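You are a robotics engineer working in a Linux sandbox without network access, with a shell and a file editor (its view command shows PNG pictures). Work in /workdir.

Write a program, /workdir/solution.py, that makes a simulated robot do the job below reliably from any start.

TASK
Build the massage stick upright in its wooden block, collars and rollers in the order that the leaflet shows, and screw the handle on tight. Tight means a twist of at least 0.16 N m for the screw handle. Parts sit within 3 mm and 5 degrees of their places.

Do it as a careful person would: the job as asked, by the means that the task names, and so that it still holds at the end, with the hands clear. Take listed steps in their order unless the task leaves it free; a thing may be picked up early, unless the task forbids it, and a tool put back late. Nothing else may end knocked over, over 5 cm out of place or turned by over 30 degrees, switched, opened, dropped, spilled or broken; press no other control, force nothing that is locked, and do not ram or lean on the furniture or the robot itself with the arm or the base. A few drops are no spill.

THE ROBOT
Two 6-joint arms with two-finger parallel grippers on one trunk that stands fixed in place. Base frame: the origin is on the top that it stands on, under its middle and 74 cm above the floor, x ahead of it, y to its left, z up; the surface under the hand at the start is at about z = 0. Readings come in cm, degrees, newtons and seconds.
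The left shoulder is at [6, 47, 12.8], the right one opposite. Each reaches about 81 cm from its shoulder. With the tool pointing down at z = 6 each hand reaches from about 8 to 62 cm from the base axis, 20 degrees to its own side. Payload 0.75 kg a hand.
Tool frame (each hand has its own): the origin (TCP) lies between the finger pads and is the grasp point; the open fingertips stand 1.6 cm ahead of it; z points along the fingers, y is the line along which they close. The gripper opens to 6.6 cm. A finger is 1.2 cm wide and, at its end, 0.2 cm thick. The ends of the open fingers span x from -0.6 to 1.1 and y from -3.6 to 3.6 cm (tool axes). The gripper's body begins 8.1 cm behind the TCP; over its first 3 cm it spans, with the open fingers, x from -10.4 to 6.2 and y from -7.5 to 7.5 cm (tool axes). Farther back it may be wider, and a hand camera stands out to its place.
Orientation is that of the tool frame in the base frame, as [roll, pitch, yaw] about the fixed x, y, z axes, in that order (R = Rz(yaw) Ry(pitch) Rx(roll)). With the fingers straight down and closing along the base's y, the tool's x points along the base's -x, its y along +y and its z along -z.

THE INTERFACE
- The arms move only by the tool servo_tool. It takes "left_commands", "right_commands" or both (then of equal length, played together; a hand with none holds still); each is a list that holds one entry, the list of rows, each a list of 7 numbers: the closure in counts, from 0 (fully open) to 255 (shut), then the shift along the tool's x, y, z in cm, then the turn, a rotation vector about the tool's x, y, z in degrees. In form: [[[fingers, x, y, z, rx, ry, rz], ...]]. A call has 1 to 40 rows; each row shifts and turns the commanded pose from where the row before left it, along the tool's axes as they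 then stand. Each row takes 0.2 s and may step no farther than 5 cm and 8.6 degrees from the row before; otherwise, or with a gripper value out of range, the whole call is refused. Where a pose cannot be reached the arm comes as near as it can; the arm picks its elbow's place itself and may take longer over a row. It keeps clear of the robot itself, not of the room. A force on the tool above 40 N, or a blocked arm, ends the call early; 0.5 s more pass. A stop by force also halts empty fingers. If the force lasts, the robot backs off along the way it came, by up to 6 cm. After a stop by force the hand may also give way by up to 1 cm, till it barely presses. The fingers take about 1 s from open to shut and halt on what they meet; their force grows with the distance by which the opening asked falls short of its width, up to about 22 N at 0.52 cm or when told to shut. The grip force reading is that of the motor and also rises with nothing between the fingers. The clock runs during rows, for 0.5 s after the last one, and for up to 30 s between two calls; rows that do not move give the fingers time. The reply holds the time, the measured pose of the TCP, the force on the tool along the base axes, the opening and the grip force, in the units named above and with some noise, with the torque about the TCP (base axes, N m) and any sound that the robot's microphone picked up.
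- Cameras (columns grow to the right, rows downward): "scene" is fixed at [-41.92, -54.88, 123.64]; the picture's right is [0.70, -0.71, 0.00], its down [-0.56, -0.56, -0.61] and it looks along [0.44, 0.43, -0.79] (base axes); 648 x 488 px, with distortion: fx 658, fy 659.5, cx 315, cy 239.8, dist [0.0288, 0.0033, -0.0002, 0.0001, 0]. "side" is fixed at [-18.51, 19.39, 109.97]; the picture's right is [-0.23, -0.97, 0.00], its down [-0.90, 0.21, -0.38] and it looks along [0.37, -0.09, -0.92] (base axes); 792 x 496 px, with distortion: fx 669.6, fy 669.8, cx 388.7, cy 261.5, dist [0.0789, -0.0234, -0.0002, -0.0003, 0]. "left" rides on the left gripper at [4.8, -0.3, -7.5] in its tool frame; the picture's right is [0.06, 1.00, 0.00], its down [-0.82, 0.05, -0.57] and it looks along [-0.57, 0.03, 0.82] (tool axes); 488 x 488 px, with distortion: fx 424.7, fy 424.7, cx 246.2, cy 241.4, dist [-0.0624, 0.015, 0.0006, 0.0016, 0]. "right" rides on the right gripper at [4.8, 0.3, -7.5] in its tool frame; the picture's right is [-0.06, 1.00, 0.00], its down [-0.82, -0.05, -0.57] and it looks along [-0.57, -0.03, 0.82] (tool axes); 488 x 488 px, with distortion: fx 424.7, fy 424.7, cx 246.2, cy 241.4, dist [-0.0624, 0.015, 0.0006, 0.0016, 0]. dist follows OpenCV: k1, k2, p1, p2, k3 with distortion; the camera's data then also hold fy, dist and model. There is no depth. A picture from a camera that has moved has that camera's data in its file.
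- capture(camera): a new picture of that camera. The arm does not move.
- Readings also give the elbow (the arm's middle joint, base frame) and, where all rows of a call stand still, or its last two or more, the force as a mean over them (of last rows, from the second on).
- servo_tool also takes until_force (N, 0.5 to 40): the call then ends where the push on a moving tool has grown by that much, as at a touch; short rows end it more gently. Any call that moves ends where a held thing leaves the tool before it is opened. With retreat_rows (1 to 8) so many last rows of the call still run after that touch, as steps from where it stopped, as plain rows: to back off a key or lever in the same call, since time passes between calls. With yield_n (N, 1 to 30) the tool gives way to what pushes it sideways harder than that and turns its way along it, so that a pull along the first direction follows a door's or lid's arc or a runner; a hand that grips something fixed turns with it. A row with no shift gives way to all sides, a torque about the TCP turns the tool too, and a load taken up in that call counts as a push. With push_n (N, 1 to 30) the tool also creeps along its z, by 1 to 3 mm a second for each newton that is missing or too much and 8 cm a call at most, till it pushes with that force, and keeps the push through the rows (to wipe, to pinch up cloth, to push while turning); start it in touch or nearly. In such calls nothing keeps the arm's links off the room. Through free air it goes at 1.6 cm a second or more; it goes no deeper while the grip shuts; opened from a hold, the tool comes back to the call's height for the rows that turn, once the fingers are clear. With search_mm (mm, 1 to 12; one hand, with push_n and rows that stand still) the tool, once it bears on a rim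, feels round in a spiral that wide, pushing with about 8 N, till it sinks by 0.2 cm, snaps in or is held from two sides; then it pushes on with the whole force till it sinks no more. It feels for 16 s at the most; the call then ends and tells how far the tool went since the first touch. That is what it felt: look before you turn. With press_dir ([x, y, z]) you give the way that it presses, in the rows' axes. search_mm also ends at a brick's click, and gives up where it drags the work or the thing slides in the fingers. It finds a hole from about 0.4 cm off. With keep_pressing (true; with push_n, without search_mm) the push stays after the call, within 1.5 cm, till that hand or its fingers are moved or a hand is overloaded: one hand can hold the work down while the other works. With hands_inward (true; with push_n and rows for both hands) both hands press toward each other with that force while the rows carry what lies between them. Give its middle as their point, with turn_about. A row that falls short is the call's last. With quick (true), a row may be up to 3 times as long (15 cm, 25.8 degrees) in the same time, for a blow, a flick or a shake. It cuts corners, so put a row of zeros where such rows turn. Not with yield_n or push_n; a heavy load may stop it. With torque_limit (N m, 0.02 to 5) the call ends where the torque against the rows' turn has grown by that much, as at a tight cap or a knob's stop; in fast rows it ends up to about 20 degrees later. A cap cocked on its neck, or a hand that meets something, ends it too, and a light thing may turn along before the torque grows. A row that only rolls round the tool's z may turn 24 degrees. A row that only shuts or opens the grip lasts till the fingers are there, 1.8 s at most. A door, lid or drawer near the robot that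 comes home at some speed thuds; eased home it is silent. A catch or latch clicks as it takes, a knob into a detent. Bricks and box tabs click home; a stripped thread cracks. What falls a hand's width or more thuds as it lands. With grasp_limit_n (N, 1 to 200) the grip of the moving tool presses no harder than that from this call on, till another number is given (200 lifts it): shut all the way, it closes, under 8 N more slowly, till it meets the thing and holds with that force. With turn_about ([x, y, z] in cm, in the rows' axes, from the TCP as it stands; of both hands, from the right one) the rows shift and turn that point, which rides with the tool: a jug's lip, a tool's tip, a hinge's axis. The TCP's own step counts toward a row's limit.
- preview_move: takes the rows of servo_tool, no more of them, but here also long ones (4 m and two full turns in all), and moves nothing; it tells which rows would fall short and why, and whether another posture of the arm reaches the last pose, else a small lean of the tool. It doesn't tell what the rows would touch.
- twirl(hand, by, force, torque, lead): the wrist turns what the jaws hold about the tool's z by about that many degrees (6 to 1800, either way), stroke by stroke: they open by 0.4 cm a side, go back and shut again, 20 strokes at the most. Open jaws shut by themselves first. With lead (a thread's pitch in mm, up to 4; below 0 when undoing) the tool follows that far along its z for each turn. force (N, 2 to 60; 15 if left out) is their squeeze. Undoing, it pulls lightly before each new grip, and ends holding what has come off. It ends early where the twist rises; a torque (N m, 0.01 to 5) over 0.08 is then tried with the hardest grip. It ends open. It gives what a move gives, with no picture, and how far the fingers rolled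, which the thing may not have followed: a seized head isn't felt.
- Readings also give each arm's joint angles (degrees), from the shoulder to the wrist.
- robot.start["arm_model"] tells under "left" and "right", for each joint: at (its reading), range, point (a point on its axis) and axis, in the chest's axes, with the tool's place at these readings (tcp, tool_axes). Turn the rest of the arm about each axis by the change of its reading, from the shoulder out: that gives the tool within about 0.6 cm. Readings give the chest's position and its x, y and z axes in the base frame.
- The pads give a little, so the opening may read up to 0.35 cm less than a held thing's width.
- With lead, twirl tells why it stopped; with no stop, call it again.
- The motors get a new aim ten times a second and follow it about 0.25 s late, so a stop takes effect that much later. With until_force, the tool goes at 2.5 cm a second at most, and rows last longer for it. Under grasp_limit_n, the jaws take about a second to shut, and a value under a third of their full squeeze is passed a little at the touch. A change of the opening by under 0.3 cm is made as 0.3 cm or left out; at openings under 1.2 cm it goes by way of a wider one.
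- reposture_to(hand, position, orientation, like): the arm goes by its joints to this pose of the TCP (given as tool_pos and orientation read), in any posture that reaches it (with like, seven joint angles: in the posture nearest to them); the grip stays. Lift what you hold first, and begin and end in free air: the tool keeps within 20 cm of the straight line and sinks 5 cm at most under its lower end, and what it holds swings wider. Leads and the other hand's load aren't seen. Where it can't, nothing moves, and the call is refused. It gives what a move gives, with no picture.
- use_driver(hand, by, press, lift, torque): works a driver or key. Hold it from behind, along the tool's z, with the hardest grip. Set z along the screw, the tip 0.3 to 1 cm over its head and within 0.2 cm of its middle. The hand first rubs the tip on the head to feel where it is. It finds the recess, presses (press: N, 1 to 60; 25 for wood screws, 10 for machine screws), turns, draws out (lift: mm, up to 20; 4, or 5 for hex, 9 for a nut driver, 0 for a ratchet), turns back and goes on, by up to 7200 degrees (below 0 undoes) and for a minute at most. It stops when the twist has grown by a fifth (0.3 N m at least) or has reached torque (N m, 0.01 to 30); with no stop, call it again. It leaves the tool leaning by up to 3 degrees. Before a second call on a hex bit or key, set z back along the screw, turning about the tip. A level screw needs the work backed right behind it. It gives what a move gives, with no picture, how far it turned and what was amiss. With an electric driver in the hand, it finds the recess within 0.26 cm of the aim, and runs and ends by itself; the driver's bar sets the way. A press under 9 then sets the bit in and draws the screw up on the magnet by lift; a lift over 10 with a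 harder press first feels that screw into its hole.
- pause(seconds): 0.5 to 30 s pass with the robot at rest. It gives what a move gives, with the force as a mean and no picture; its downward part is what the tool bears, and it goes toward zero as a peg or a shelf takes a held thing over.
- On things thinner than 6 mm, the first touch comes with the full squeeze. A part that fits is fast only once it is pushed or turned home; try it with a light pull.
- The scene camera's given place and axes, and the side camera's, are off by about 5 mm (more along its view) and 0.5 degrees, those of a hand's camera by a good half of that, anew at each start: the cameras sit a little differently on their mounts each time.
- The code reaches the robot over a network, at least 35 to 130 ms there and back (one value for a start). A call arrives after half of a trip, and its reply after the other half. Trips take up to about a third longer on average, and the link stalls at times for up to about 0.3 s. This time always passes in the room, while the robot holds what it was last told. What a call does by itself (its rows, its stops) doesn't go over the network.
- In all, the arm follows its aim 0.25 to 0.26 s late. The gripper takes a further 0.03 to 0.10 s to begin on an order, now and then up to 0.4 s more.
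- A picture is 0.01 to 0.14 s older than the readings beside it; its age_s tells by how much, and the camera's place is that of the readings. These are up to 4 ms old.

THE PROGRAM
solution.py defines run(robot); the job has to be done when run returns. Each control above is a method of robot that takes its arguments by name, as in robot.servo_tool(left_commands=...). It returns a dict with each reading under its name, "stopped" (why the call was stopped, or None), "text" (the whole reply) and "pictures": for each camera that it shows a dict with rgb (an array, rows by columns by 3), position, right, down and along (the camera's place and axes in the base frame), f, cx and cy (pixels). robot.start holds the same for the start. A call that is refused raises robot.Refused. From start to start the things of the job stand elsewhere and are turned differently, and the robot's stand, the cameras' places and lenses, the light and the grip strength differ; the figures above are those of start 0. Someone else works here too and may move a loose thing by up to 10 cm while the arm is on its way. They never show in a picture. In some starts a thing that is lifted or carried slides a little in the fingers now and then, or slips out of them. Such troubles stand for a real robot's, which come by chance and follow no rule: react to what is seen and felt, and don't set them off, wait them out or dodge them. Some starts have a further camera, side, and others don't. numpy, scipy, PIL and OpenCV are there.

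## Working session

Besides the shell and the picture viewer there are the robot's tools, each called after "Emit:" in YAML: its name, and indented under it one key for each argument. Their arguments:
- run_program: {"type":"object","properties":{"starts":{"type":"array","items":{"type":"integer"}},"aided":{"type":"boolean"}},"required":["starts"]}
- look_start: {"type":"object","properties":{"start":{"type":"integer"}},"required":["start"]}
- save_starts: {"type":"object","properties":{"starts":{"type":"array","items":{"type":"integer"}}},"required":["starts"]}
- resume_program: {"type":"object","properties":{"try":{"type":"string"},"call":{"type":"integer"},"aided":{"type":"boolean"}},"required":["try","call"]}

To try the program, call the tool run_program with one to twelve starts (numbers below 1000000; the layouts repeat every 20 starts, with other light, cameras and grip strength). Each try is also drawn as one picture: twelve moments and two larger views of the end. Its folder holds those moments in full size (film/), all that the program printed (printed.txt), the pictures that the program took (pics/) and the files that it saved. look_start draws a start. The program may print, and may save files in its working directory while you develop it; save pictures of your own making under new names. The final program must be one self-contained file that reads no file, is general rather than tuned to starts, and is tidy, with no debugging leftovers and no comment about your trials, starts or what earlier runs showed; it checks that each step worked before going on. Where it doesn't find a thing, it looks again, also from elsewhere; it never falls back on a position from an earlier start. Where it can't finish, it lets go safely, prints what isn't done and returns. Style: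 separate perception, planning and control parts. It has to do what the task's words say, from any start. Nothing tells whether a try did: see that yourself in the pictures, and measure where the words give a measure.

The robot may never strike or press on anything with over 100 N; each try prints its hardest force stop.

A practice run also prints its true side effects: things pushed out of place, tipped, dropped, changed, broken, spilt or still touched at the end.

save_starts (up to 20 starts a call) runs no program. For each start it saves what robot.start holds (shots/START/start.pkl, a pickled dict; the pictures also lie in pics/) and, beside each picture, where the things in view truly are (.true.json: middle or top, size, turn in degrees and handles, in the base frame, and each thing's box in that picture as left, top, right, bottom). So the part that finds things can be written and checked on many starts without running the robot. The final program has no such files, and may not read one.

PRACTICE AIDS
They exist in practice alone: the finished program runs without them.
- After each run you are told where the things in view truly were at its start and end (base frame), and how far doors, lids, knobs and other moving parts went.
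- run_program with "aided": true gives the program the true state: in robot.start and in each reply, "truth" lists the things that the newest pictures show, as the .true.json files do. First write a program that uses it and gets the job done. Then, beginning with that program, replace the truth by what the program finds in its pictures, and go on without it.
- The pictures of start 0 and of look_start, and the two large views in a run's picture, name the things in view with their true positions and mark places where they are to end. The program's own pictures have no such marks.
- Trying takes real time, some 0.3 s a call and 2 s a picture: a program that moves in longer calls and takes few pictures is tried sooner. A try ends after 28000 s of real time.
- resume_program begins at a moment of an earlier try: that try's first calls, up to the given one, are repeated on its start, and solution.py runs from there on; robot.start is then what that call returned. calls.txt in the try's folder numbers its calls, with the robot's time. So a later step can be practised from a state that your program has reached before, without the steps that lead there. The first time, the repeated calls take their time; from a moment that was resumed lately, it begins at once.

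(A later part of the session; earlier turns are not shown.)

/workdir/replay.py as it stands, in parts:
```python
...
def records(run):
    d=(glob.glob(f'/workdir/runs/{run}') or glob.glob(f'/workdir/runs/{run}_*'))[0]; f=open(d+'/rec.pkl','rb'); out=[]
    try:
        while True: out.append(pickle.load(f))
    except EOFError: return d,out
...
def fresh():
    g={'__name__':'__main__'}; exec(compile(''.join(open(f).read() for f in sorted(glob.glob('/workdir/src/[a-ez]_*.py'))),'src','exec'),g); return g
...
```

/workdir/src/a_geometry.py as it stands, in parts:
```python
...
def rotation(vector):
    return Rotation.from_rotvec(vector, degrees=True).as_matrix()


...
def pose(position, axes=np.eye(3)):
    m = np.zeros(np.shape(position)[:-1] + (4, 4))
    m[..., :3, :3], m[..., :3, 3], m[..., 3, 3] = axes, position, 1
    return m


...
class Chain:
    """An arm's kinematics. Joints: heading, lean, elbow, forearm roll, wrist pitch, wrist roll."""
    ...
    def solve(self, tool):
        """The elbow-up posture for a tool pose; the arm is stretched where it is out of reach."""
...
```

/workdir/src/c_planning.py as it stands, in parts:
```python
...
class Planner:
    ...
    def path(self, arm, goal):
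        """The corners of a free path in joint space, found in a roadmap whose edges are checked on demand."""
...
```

View /workdir/tmp/a.png

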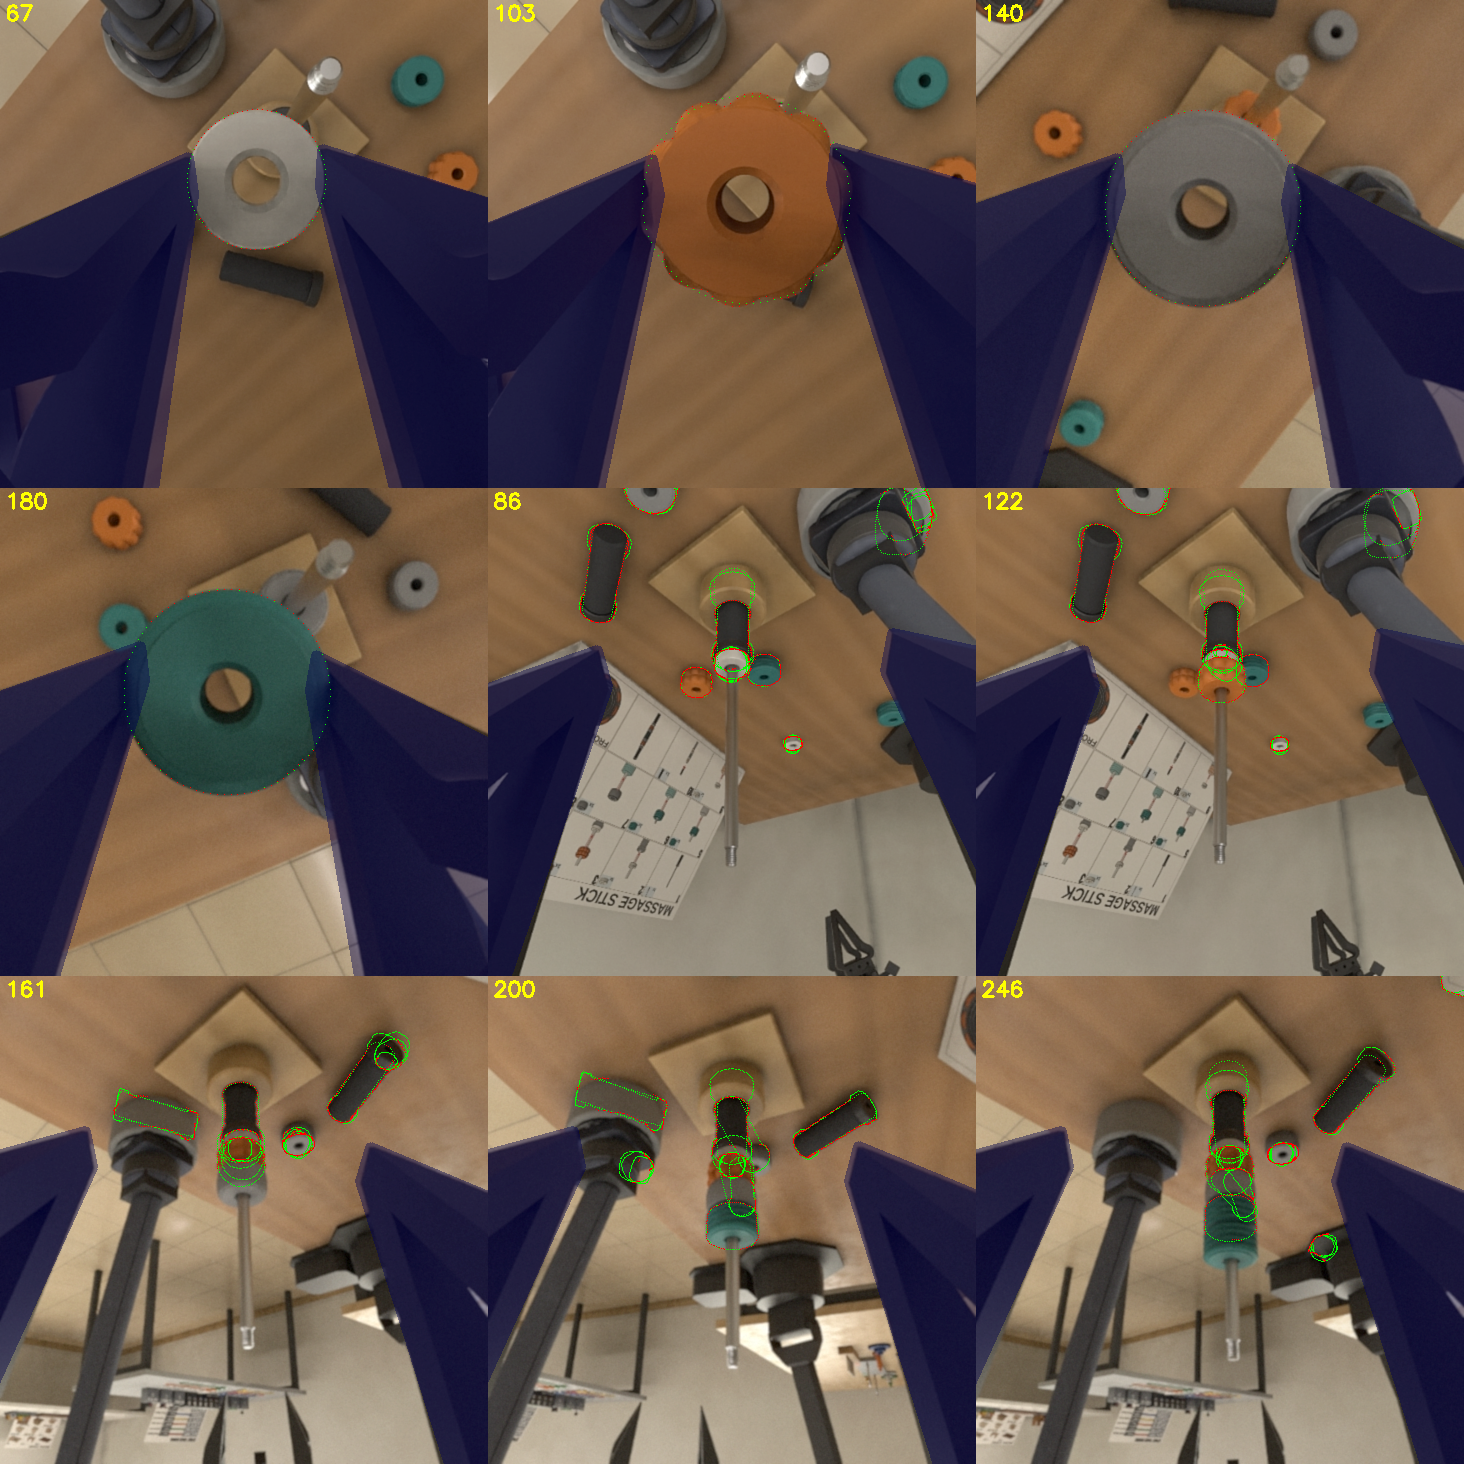

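```bash
cd /workdir && cat > tmp/t9.py <<'E'
import sys; sys.path.insert(0,'.')
from replay import *
G=fresh(); globals().update(G)
d,rec=records(sys.argv[1]); st=rec[0]; a,b=int(sys.argv[2]),int(sys.argv[3])
meas=lambda o,h:pose(o[h+'_tool_pos'],Rotation.from_euler('xyz',o[h+'_orientation'],True).as_matrix())
for h in ('left','right'):
    C=Chain(st['arm_model'][h],st['chest position']); D=np.eye(4); L=[]
    for n,(name,kw,o) in enumerate(rec[1:],1):
        if h+'_commands' in kw and name=='servo_tool' and n<=b:
            for r in kw[h+'_commands'][0]: D=D@pose(r[1:4],rotation(r[4:]))
            L.append((n,D,meas(o,h),o))
    M0=meas(st,h)
    f=least_squares(lambda x:np.ravel([np.r_[(M0@pose(x[:3],rotation(x[3:]))@D-M)[:3,3]*[1,1,.3]] for n,D,M,o in L]),np.zeros(6)); M0=M0@pose(f.x[:3],rotation(f.x[3:])); print(h,f.x)
    pc=pm=None
    for n,D,M,o in L:
        qc,qm=C.solve(M0@D),C.solve(M)
        if n>=a and pc is not None: print(n,'dcmd',(qc-pc).round(1),'lag',(qc-qm),'xyz',(M0@D-M)[:3,3])
        pc=qc
E
python3 tmp/t9.py 014 60 160
```

```text
left [ 0.03 -0.14 -0.25 -0.98 -0.83  0.08]
123 dcmd [-101.3   33.7   13.1   35.8  -37.5   85.3] lag [-0.17  0.3   0.36 -0.26 -0.43  0.51] xyz [-0.15  0.17 -0.37]
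125 dcmd [  4.8   8.7   1.    4.6 -11.1  -2.4] lag [ 0.29  0.52  0.59 -0.06 -0.95  0.03] xyz [ 0.09  0.19 -0.58]
127 dcmd [ 0.8  1.   0.3  0.8 -1.3 -0.9] lag [ 0.17  0.88  0.36  0.26 -0.5  -0.19] xyz [ 0.14  0.19 -0.69]
128 dcmd [ 0.3  1.4 -0.2  1.1 -0.5 -0.9] lag [ 0.07  0.56  0.15  0.06 -0.33  0.07] xyz [ 0.03  0.09 -0.4 ]
129 dcmd [ 0.5  1.3 -0.3  1.2 -1.3 -0.9] lag [ 0.28  0.58 -0.11  0.02 -0.7   0.1 ] xyz [-0.   -0.16 -0.29]
130 dcmd [ 0.6  1.3 -0.4  1.1 -1.5 -0.9] lag [ 0.23  0.6  -0.38 -0.08 -0.53 -0.04] xyz [-0.05 -0.27 -0.19]
131 dcmd [ 0.2  0.6 -0.3  0.4 -0.3 -0.6] lag [ 0.2   0.69 -0.2   0.33 -0.81 -0.69] xyz [-0.06 -0.24 -0.3 ]
132 dcmd [-0. -0. -0. -0. -0.  0.] lag [ 0.2   0.58 -0.05  0.13 -0.8   0.  ] xyz [-0.05 -0.13 -0.31]
133 dcmd [  0.1  -8.4  -4.  -10.1  10.1  12.3] lag [ 0.06 -0.62 -0.31 -0.01 -0.31  0.08] xyz [-0.11 -0.32  0.58]
134 dcmd [ 15.9   3.1 -56.7 -16.4  44.3  36. ] lag [ 0.02 -0.01  0.05  0.01 -0.5   0.17] xyz [ 0.01 -0.14  0.05]
135 dcmd [-0.3  0.1  2.9  0.6 -2.3 -0.6] lag [-0.02 -0.11  1.2   0.21 -0.82  0.18] xyz [ 0.04 -0.03 -0.56]
136 dcmd [-0.  -0.1  1.2  0.2 -0.3  0. ] lag [ 0.26 -0.19  0.78 -0.28 -0.6   0.45] xyz [ 0.11  0.02 -0.3 ]
138 dcmd [ 6.8 -5.6  6.2 -3.  -2.3  6.2] lag [ 0.01 -0.89  0.99  0.13 -0.83  0.07] xyz [0.03 0.23 0.14]
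139 dcmd [-0.3 -0.8  0.4  0.4 -0.3 -0.5] lag [-0.31 -1.01  1.1   0.53 -0.89 -0.44] xyz [-0.08  0.26  0.19]
141 dcmd [-0.6  9.3 -7.7  0.2 -1.5 -1.2] lag [-0.04  0.17  0.21  0.17 -1.09  0.21] xyz [ 0.03 -0.36 -0.1 ]
142 dcmd [ 0.2  1.2 -0.9 -0.3 -0.2  0.6] lag [ 0.2   0.15  0.16  0.02 -0.84  0.61] xyz [ 0.17 -0.26 -0.1 ]
143 dcmd [ 0.2 -0.2  0.9 -0.1 -0.5  0.2] lag [ 0.33 -0.1   1.07  0.02 -1.05  0.19] xyz [ 0.27 -0.05 -0.47]
144 dcmd [ 0.1 -0.2  0.9  0.  -0.2 -0.4] lag [ 0.34 -0.34  0.77  0.02 -0.74  0.02] xyz [ 0.27  0.07 -0.11]
145 dcmd [-0.  -0.5  1.4  0.1 -1.1 -0.5] lag [ 0.09 -0.81  0.79  0.07 -0.85 -0.32] xyz [0.07 0.15 0.28]
146 dcmd [-0.3 -0.6  0.9  0.1 -0.8 -0.5] lag [-0.17 -1.02  0.87  0.27 -1.04 -0.25] xyz [-0.08  0.15  0.44]
147 dcmd [-0.3 -0.2  0.1  0.2 -0.2  0.1] lag [ 0.02 -0.92  0.62  0.04 -0.74  0.3 ] xyz [0.01 0.18 0.46]
148 dcmd [ 0.2 -0.   1.  -0.2 -0.7  0.3] lag [ 0.17 -0.89  0.81 -0.12 -0.79  0.28] xyz [0.08 0.2  0.3 ]
149 dcmd [ 0.1 -0.1  1.  -0.1 -0.7 -0.2] lag [ 0.25 -0.94  0.76  0.04 -0.8   0.18] xyz [0.19 0.21 0.39]
150 dcmd [ 0.1 -0.2  1.3  0.2 -1.2 -0.4] lag [-0.   -0.93  0.88  0.44 -0.8  -0.26] xyz [0.11 0.22 0.33]
151 dcmd [-0.3 -0.1  1.1  0.5 -0.9 -0.6] lag [-0.22 -1.11  1.12  0.44 -1.19 -0.26] xyz [-0.07  0.18  0.37]
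152 dcmd [-0.2 -0.3  1.4  0.1 -1.4 -0.2] lag [-0.18 -0.97  0.66  0.19 -0.61 -0.02] xyz [-0.12  0.21  0.45]
153 dcmd [ 0.   0.1  0.8 -0.2 -0.6 -0. ] lag [-0.19 -0.86  0.97  0.09 -0.69 -0.01] xyz [-0.16  0.23  0.16]
154 dcmd [-0.   0.1  0.7 -0.1 -0.5 -0.1] lag [-0.11 -0.76  0.64 -0.06 -0.59  0.24] xyz [-0.14  0.16  0.28]
155 dcmd [ 0.1  0.1  0.9 -0.  -1.1 -0. ] lag [-0.   -0.74  0.91 -0.09 -0.98  0.19] xyz [-0.06  0.12  0.13]
156 dcmd [ 0.1  0.   0.9  0.  -1.  -0.2] lag [ 0.08 -0.73  0.89  0.09 -0.93 -0.  ] xyz [0.06 0.14 0.14]
157 dcmd [ 0.1  0.   0.4  0.2 -0.4 -0.3] lag [ 0.03 -0.72  0.55  0.17 -0.59  0.05] xyz [0.05 0.14 0.32]
158 dcmd [-0.  0. -0. -0. -0.  0.] lag [ 0.09 -0.76  0.6   0.02 -0.81  0.17] xyz [0.05 0.1  0.34]
159 dcmd [-2.9 -5.1 -9.1  0.3 14.5  0.3] lag [-0.15 -0.83 -0.02  0.24 -0.35  0.1 ] xyz [-0.03  0.17  0.71]
160 dcmd [ 46.9   0.2   5.8 -37.8  16.  -59.4] lag [ 0.   -0.03  0.55  0.13 -0.09 -0.11] xyz [-0.05  0.1  -0.29]
right [ 0.14  0.22  0.31  0.21 -0.5   0.29]
60 dcmd [-0. -0. -0.  0. -0. -0.] lag [ 0.09  0.44  0.51 -0.54 -0.96  0.53] xyz [-0.03 -0.17 -0.58]
61 dcmd [ 0.1 -5.8 -3.4 -0.1  9.1  1.5] lag [ 0.18 -1.07 -0.08 -0.44 -0.79  0.73] xyz [0.35 0.17 0.56]
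62 dcmd [ 34.7  -2.2 -48.5  14.2  14.7  97.4] lag [-0.01 -1.85  1.33 -0.1  -1.13 -0.3 ] xyz [-0.16 -0.36  0.88]
63 dcmd [-1.3 -2.1  4.4  1.8 -2.3 -1.9] lag [-0.17 -1.94  2.38  0.02 -1.86 -0.72] xyz [-0.05 -0.3   0.42]
64 dcmd [-0.1 -0.1  1.1  0.1 -0.8 -0.4] lag [-0.14 -1.71  1.93  0.1  -1.7  -0.38] xyz [-0.06 -0.22  0.48]
66 dcmd [  2.7 -10.1  14.7  -0.8  -5.2   0.6] lag [ 0.02 -1.31  1.56 -0.14 -1.38  0.04] xyz [-0.07 -0.22  0.18]
68 dcmd [ 2.9  7.1 -7.4 -0.8 -0.4  3. ] lag [ 0.29 -0.    0.65 -0.31 -1.24  0.22] xyz [-0.04  0.32 -0.31]
69 dcmd [ 0.3  1.3 -1.  -0.1  0.2  0.2] lag [ 0.15 -0.21  1.03 -0.14 -1.29 -0.01] xyz [-0.02  0.21 -0.34]
70 dcmd [-0.1 -0.4  1.4  0.2 -0.8 -0.5] lag [ 0.01 -0.73  1.17  0.11 -1.21 -0.4 ] xyz [-0.05  0.    0.03]
71 dcmd [-0.1 -1.   2.3  0.2 -1.4 -1.1] lag [-0.16 -1.67  1.73  0.28 -1.49 -0.65] xyz [-0.07 -0.28  0.52]
72 dcmd [-0.2 -1.2  1.6  0.2 -1.  -0.6] lag [-0.21 -1.3   1.27  0.23 -1.23 -0.32] xyz [ 0.03 -0.21  0.45]
73 dcmd [-0.   0.1  0.7 -0.1 -0.6 -0.1] lag [-0.22 -1.15  0.91  0.16 -0.89 -0.08] xyz [ 0.06 -0.21  0.5 ]
74 dcmd [-0.  -0.1  1.1 -0.1 -0.8 -0.2] lag [-0.11 -1.34  1.33  0.06 -1.27 -0.02] xyz [ 0.01 -0.21  0.42]
75 dcmd [ 0.1 -0.4  1.5 -0.1 -1.2 -0.3] lag [-0.02 -1.22  1.06 -0.03 -1.26  0.08] xyz [-0.01 -0.13  0.46]
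76 dcmd [ 0.1 -0.1  1.1 -0.1 -1.  -0.4] lag [ 0.06 -1.22  0.99 -0.11 -1.3   0.14] xyz [-0.04 -0.09  0.49]
77 dcmd [ 0.1 -0.2  1.2 -0.1 -1.1 -0.4] lag [ 0.19 -1.18  0.96 -0.2  -1.18  0.11] xyz [-0.12 -0.11  0.45]
78 dcmd [ 0.1 -0.1  1.1 -0.1 -0.8 -0.4] lag [ 0.21 -1.05  0.83 -0.26 -0.96 -0.12] xyz [-0.13 -0.12  0.4 ]
79 dcmd [ 0.   0.   0.9 -0.  -0.6 -0.6] lag [ 0.19 -0.92  1.34 -0.22 -1.38 -0.38] xyz [-0.1  -0.08  0.02]
80 dcmd [-0.   0.1  0.8  0.1 -0.6 -0.4] lag [ 0.05 -0.81  0.97 -0.07 -1.16 -0.39] xyz [-0.02 -0.04  0.16]
81 dcmd [-0.1 -0.   1.1  0.2 -1.  -0.5] lag [-0.08 -0.91  1.16  0.09 -1.28 -0.56] xyz [ 0.03 -0.08  0.15]
82 dcmd [-0.1 -0.2  0.9  0.2 -0.7 -0.4] lag [-0.21 -0.96  0.91  0.26 -1.24 -0.58] xyz [ 0.11 -0.04  0.36]
83 dcmd [-0.  0. -0. -0. -0.  0.] lag [-0.19 -0.84  0.57  0.2  -0.87 -0.39] xyz [ 0.1  -0.05  0.43]
84 dcmd [ -5.1   0.3 -16.2   1.1  16.5   2. ] lag [ 0.02  0.17  0.03  0.21 -0.55  0.38] xyz [ 0.02  0.25 -0.08]
85 dcmd [ 51.7 -30.1  42.4 -47.9 -12.  -53.5] lag [-0.69 -0.3   0.75  0.01 -1.11 -0.34] xyz [ 0.3   0.18 -0.2 ]
87 dcmd [-54.   18.9  19.3  37.3  -5.3 -33.5] lag [-0.    0.92  0.87  0.27 -1.28 -0.03] xyz [-0.12 -0.07 -0.85]
89 dcmd [  3.    3.1  10.3   2.1 -12.9  -0.6] lag [ 0.06  1.69  0.11  0.35 -1.14 -0.06] xyz [-0.07  0.08 -0.84]
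91 dcmd [ 0.2  1.1  0.5  0.2 -1.4 -0.2] lag [-0.04  1.73  0.06  0.46 -1.03 -0.35] xyz [-0.07  0.06 -0.82]
92 dcmd [ 0.3  0.6  0.9  0.4 -1.4 -0.5] lag [-0.05  1.56  0.06  0.63 -0.81 -0.49] xyz [-0.14  0.04 -0.71]
93 dcmd [ 0.4  0.5  1.   0.6 -1.4 -0.4] lag [ 0.28  1.53  0.02  0.44 -0.98 -0.14] xyz [-0.18  0.09 -0.72]
94 dcmd [ 0.7  0.6  0.8  0.2 -1.6  0.1] lag [ 0.34  1.66  0.14  0.17 -1.27  0.02] xyz [-0.13  0.01 -0.84]
95 dcmd [ 0.1  0.2  0.2 -0.3 -0.5  0.2] lag [ 0.23  1.55  0.18 -0.11 -1.31  0.39] xyz [-0.02 -0.05 -0.83]
96 dcmd [0. 0. 0. 0. 0. 0.] lag [ 0.12  1.43  0.14 -0.1  -1.15  0.05] xyz [ 0.02 -0.05 -0.75]
97 dcmd [ 0.1 -8.8 -3.9 -1.4 12.1  4. ] lag [ 0.36  0.29 -0.42 -0.02 -0.59  0.42] xyz [ 0.04  0.41 -0.07]
98 dcmd [ -2.6  25.5 -88.5  10.2  32.3  85. ] lag [-0.12 -0.41  1.36 -0.08 -1.66 -0.06] xyz [ 0.18  0.28 -0.26]
99 dcmd [-0.4 -1.7  5.9 -0.  -3.9 -1.6] lag [-0.14 -1.6   1.62 -0.26 -1.5  -0.34] xyz [ 0.07 -0.2   0.53]
100 dcmd [-0.  -1.4  0.7 -0.3 -0.  -0.4] lag [ 0.07 -1.32  1.12 -0.46 -1.1  -0.26] xyz [-0.03 -0.18  0.49]
102 dcmd [  2.5 -11.   16.5  -1.1  -5.7  -0.5] lag [ 0.09 -1.45  1.92 -0.35 -1.67 -0.49] xyz [-0.08 -0.2   0.09]
104 dcmd [  3.4   7.6 -10.   -0.2   0.9   4. ] lag [-0.3   0.44 -0.03  0.14 -0.65 -0.29] xyz [ 0.31  0.32 -0.28]
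105 dcmd [-0.4  2.  -2.3  0.6  1.2  0.3] lag [-0.25  0.24  0.29  0.24 -0.82 -0.19] xyz [ 0.22  0.29 -0.27]
106 dcmd [ 0.  -0.6  1.6  0.  -1.  -0.3] lag [-0.11 -0.47  1.93 -0.01 -1.64 -0.4 ] xyz [ 0.11  0.13 -0.56]
107 dcmd [ 0.1 -0.7  1.8 -0.2 -0.9 -0.3] lag [-0.01 -1.16  1.16 -0.19 -1.22 -0.27] xyz [ 0.   -0.12  0.37]
108 dcmd [ 0.1 -1.6  2.6 -0.3 -1.8 -0.9] lag [ 0.09 -1.63  1.57 -0.33 -1.55 -0.56] xyz [-0.06 -0.21  0.51]
109 dcmd [ 0.1 -0.5  0.5 -0.2 -0.4 -0.3] lag [ 0.24 -1.7   1.49 -0.44 -1.43 -0.3 ] xyz [-0.17 -0.25  0.59]
110 dcmd [ 0.2 -0.5  1.7 -0.2 -1.1 -0.3] lag [ 0.05 -1.71  1.8  -0.2  -1.66 -0.61] xyz [-0.08 -0.24  0.46]
111 dcmd [-0.2 -0.3  1.4  0.2 -1.  -0.7] lag [-0.12 -1.66  1.76  0.03 -1.66 -0.71] xyz [-0.   -0.23  0.47]
112 dcmd [-0.2 -0.3  1.5  0.2 -1.1 -0.6] lag [-0.29 -1.39  1.45  0.22 -1.43 -0.72] xyz [ 0.1  -0.19  0.43]
113 dcmd [-0.2 -0.   1.   0.2 -0.7 -0.4] lag [-0.33 -1.02  0.84  0.37 -1.04 -0.55] xyz [ 0.12 -0.1   0.48]
114 dcmd [-0.   0.1  0.9  0.1 -0.7 -0.3] lag [-0.02 -1.01  1.06  0.03 -1.24 -0.38] xyz [-0.02 -0.06  0.3 ]
115 dcmd [ 0.3 -0.1  1.1 -0.4 -0.8 -0.1] lag [ 0.19 -1.13  1.36 -0.17 -1.56 -0.19] xyz [-0.12 -0.04  0.22]
116 dcmd [ 0.2 -0.3  1.4 -0.2 -1.1 -0.2] lag [ 0.18 -1.43  1.46 -0.32 -1.68 -0.39] xyz [-0.08 -0.11  0.39]
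117 dcmd [-0.  -0.6  1.8 -0.1 -1.4 -0.8] lag [ 0.19 -1.29  1.03 -0.27 -1.2  -0.28] xyz [-0.12 -0.13  0.49]
118 dcmd [ 0.  -0.1  1.   0.1 -0.6 -0.4] lag [ 0.11 -1.34  1.16 -0.06 -1.14 -0.25] xyz [-0.13 -0.19  0.48]
119 dcmd [0. 0. 0. 0. 0. 0.] lag [ 0.15 -0.94  0.53 -0.08 -0.68 -0.21] xyz [-0.13 -0.1   0.49]
120 dcmd [ -5.1   2.1 -19.2   1.6  17.5   2.8] lag [ 0.05 -0.05  0.87 -0.03 -1.1  -0.  ] xyz [ 0.05  0.27 -0.34]
121 dcmd [ 51.7 -34.5  49.8 -49.  -16.5 -53.6] lag [-0.58 -0.5   1.03  0.04 -1.29 -0.04] xyz [ 0.26  0.11 -0.26]
```

```bash
cd /workdir && ls && wc -l src/* && cat build.sh && cat src/a_geometry.py
```

```text
base.py
build.sh
ed.py
exp.py
kin.py
lib.py
pics
replay.py
runs
shots
show.py
solution.py
src
start0
sv.py
tmp
zoom.py
  214 src/a_geometry.py
  415 src/b_perception.py
  310 src/c_planning.py
  137 src/d_control.py
  296 src/e_task.py
  213 src/p0.py
   49 src/z_dev.py
 1634 total
#!/bin/sh
cd /workdir
if [ "$1" = final ]; then cat src/[a-e]_*.py | grep -v '#D$' > solution.py; else cat src/[a-e]_*.py src/z_dev.py > solution.py; fi
"""Threads the collars and rollers of a massage stick on its rod and screws the handle on tight.

Lengths are in cm, angles in degrees; a pose is a 4 x 4 matrix in the base frame.
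"""
import itertools
from dataclasses import dataclass

import cv2
import numpy as np
from scipy.optimize import least_squares
from scipy.sparse.csgraph import dijkstra
from scipy.spatial.transform import Rotation

# ======================================================================================
# The kit
# ======================================================================================

# Each shape is a list of convex pieces, each piece a list of (distance along the axis from the
# middle, radius). A handle's axis points from its threaded mouth to its closed end; the "foot"
# is as much of the rod's own handle as shows above the block.
PROFILES = {
    "collar": [[(-0.5, 1.42), (-0.42, 1.5), (0.42, 1.5), (0.5, 1.42)]],
    "smooth": [[(-1.2, 1.8), (-1.05, 1.93), (-0.6, 2.04), (0.6, 2.04), (1.05, 1.93), (1.2, 1.8)]],
    "ribbed": [[(-1.2, 1.8), (-0.9, 2.04), (0.9, 2.04), (1.2, 1.8)]],
    "knobbly": [[(-1.2, 1.75), (-0.65, 2.02), (0.65, 2.02), (1.2, 1.75)]],
    "handle": [[(-4.7, 1.7), (-4.6, 1.8), (-3.8, 1.8), (-3.7, 1.7)], [(-3.7, 1.46), (4.5, 1.46), (4.7, 1.35)]],
    "foot": [[(2.8, 1.7), (2.7, 1.8), (1.9, 1.8), (1.8, 1.7)], [(1.8, 1.46), (-2.8, 1.46)]],
}
HALF = {"collar": 0.5, "smooth": 1.2, "ribbed": 1.2, "knobbly": 1.2, "handle": 4.7, "foot": 2.8}
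RADIUS = {"collar": 1.5, "smooth": 2.05, "ribbed": 2.05, "knobbly": 2.05, "handle": 1.5, "foot": 1.5}
COLOUR = {"collar": "pale", "smooth": "pale", "ribbed": "teal", "knobbly": "orange", "handle": "dark", "foot": "dark"}
RINGS = ("collar", "smooth", "ribbed", "knobbly")
PLATE_HALF, PLATE_TOP = 6.0, 1.2
SOCKET_RADIUS, SOCKET_TOP = 3.25, 4.6
STACK_FOOT = 10.2
STUD_TOP = 28.0
PAGE_WIDTH, PAGE_HEIGHT, PAGE_LEAN, EASEL_DEPTH = 42.0, 30.0, 28.0, 19.3
# The middles (across, up) of the leaflet's panels that add a roller, between those for the two collars.
ROLLER_PANELS = np.array([(10.0 * (panel % 4) - 15, 23.0 - 8.8 * (panel // 4)) for panel in range(2, 8)])

# ======================================================================================
# Geometry
# ======================================================================================

UP = np.array([0.0, 0.0, 1.0])
FLAT = np.array([1.0, 1.0, 0.0])


class Setback(Exception):
    """A step did not work out."""


def norm(v):
    return np.linalg.norm(v, axis=-1)


def unit(v):
    return np.asarray(v, float) / np.maximum(norm(v), 1e-9)[..., None]


def heading(v):
    return np.degrees(np.arctan2(v[1], v[0]))


def towards(angle):
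    return np.array([np.cos(np.radians(angle)), np.sin(np.radians(angle)), 0.0])


def about(axis, angle):
    """Rotations about the x (0), y (1) or z (2) axis."""
    angle = np.radians(angle)
    i, j = (axis + 1) % 3, (axis + 2) % 3
    m = np.zeros(np.shape(angle) + (3, 3))
    m[..., axis, axis] = 1
    m[..., i, i] = m[..., j, j] = np.cos(angle)
    m[..., j, i], m[..., i, j] = np.sin(angle), -np.sin(angle)
    return m


def rotation(vector):
    return Rotation.from_rotvec(vector, degrees=True).as_matrix()


def rotation_vector(matrix):
    return Rotation.from_matrix(matrix).as_rotvec(degrees=True)


def swing(a, b):
    """The smallest rotation that takes direction a to direction b."""
    normal = np.cross(a, b)
    return rotation(unit(normal) * np.degrees(np.arctan2(norm(normal), np.dot(a, b))))


def basis(axis):
    """A rotation whose third column is the given axis."""
    x = unit(np.cross([0.0, 1.0, 0.0] if abs(axis[2]) > 0.7 else UP, axis))
    return np.column_stack([x, np.cross(axis, x), axis])


def pose(position, axes=np.eye(3)):
    m = np.zeros(np.shape(position)[:-1] + (4, 4))
    m[..., :3, :3], m[..., :3, 3], m[..., 3, 3] = axes, position, 1
    return m


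def carry(frame, points):
    return np.asarray(points) @ frame[:3, :3].T + frame[:3, 3]


def shifted(frame, offset):
    return pose(offset) @ frame


def pivoted(frame, axes, centre):
    return pose(centre - axes @ centre, axes) @ frame


def hand_axes(azimuth, tilt):
    """Fingers down, the camera's side facing azimuth, the fingertips swung that way by tilt."""
    return about(2, azimuth) @ about(1, -tilt) @ np.diag([1.0, -1.0, -1.0])


def circle(count):
    a = np.arange(count) * 2 * np.pi / count
    return np.column_stack([np.cos(a), np.sin(a)])


def lathe(profile, count=72):
    return np.vstack([np.column_stack([r * circle(count), np.full(count, z)]) for z, r in profile])


def grid(*ranges):
    return np.array(list(itertools.product(*ranges)), float)


@dataclass(eq=False)
class Part:
    kind: str
    centre: np.ndarray
    axis: np.ndarray
    quality: float = 1.0

    def moved(self, frame):
        return Part(self.kind, carry(frame, self.centre), frame[:3, :3] @ self.axis, self.quality)

    @property
    def mouth(self):
        return self.centre - HALF[self.kind] * self.axis

    @property
    def upright(self):
        return abs(self.axis[2]) > 0.7

    @property
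    def rest(self):
        """The height of its middle over what it lies on."""
        return HALF[self.kind] if self.upright else RADIUS[self.kind] + 0.15 * (self.kind == "handle")


class Chain:
    """An arm's kinematics. Joints: heading, lean, elbow, forearm roll, wrist pitch, wrist roll."""

    MOVING = [0, 1, 3, 4, 5, 6]

    def __init__(self, model, chest):
        points = np.array(model["point"] + [model["tcp"]]) + chest
        self.shoulder = points[1]
        self.upper, self.fore, self.hand = norm(np.diff(points[[1, 3, 5, 7]], axis=0))
        sense = np.sign(model["axis"][0][2])
        rise = points[3] - points[1]
        crook = np.degrees(np.arctan2(rise @ towards(sense * model["at"][0]), rise[2])) - model["at"][1]
        self.sense, self.zero = np.array([sense, 1, 1, sense, 1, sense]), np.array([0, crook, -crook, 0, 0, 0])
        self.low, self.high = np.array(model["range"])[self.MOVING].T + self.zero
        self.low[2], self.low[4] = 12.0, 6.0

    def joints(self, readings):
        return np.array(readings)[self.MOVING] * self.sense + self.zero

    def links(self, q):
        """Elbow, wrist, tool pose and joint axes, for one posture or many."""
        q = np.moveaxis(q, -1, 0)
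        base = about(2, q[0])
        elbow = self.shoulder + self.upper * (base @ about(1, q[1]))[..., 2]
        fore = base @ about(1, q[1] + q[2]) @ about(2, q[3])
        wrist = elbow + self.fore * fore[..., 2]
        tool = fore @ about(1, q[4]) @ about(2, q[5])
        axes = [base[..., 2], base[..., 1], base[..., 1], fore[..., 2], fore[..., 1], tool[..., 2]]
        return elbow, wrist, pose(wrist + self.hand * tool[..., 2], tool), np.stack(axes, -2)

    def tool(self, q):
        return self.links(q)[2]

    def load(self, q):
        """The rough moment of the arm's weight about each joint, in N m."""
        elbow, wrist, tool, axes = self.links(q)
        hand = 0.09 * tool[..., :3, :3] @ [-1.2, 0.0, 8.0]
        fore = hand + 0.13 * (wrist - elbow)
        upper = fore + 0.22 * (elbow - self.shoulder)
        return np.sum(np.cross(UP, np.stack([upper, upper, fore, hand, hand, hand], -2)) * axes, -1)

    def solve(self, tool):
        """The elbow-up posture for a tool pose; the arm is stretched where it is out of reach."""
        x, y, z = tool[:3, 3] - self.hand * tool[:3, 2] - self.shoulder
        cosine = (x * x + y * y + z * z - self.upper ** 2 - self.fore ** 2) / (2 * self.upper * self.fore)
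        bend = np.arccos(np.clip(cosine, -1, 1))
        lean = np.arctan2(np.hypot(x, y), z) - np.arctan2(np.sin(bend), self.upper / self.fore + np.cos(bend))
        arm = np.degrees([np.arctan2(y, x), lean, bend])
        m = (about(2, arm[0]) @ about(1, arm[1] + arm[2])).T @ tool[:3, :3]
        wrist = [np.arctan2(m[1, 2], m[0, 2]), np.arccos(np.clip(m[2, 2], -1, 1)), np.arctan2(m[2, 1], -m[2, 0])]
        return np.r_[arm, np.degrees(wrist)]

    def slack(self, q):
        """How far the nearest joint is from its end."""
        return np.minimum(q - self.low, self.high - q).min()
```

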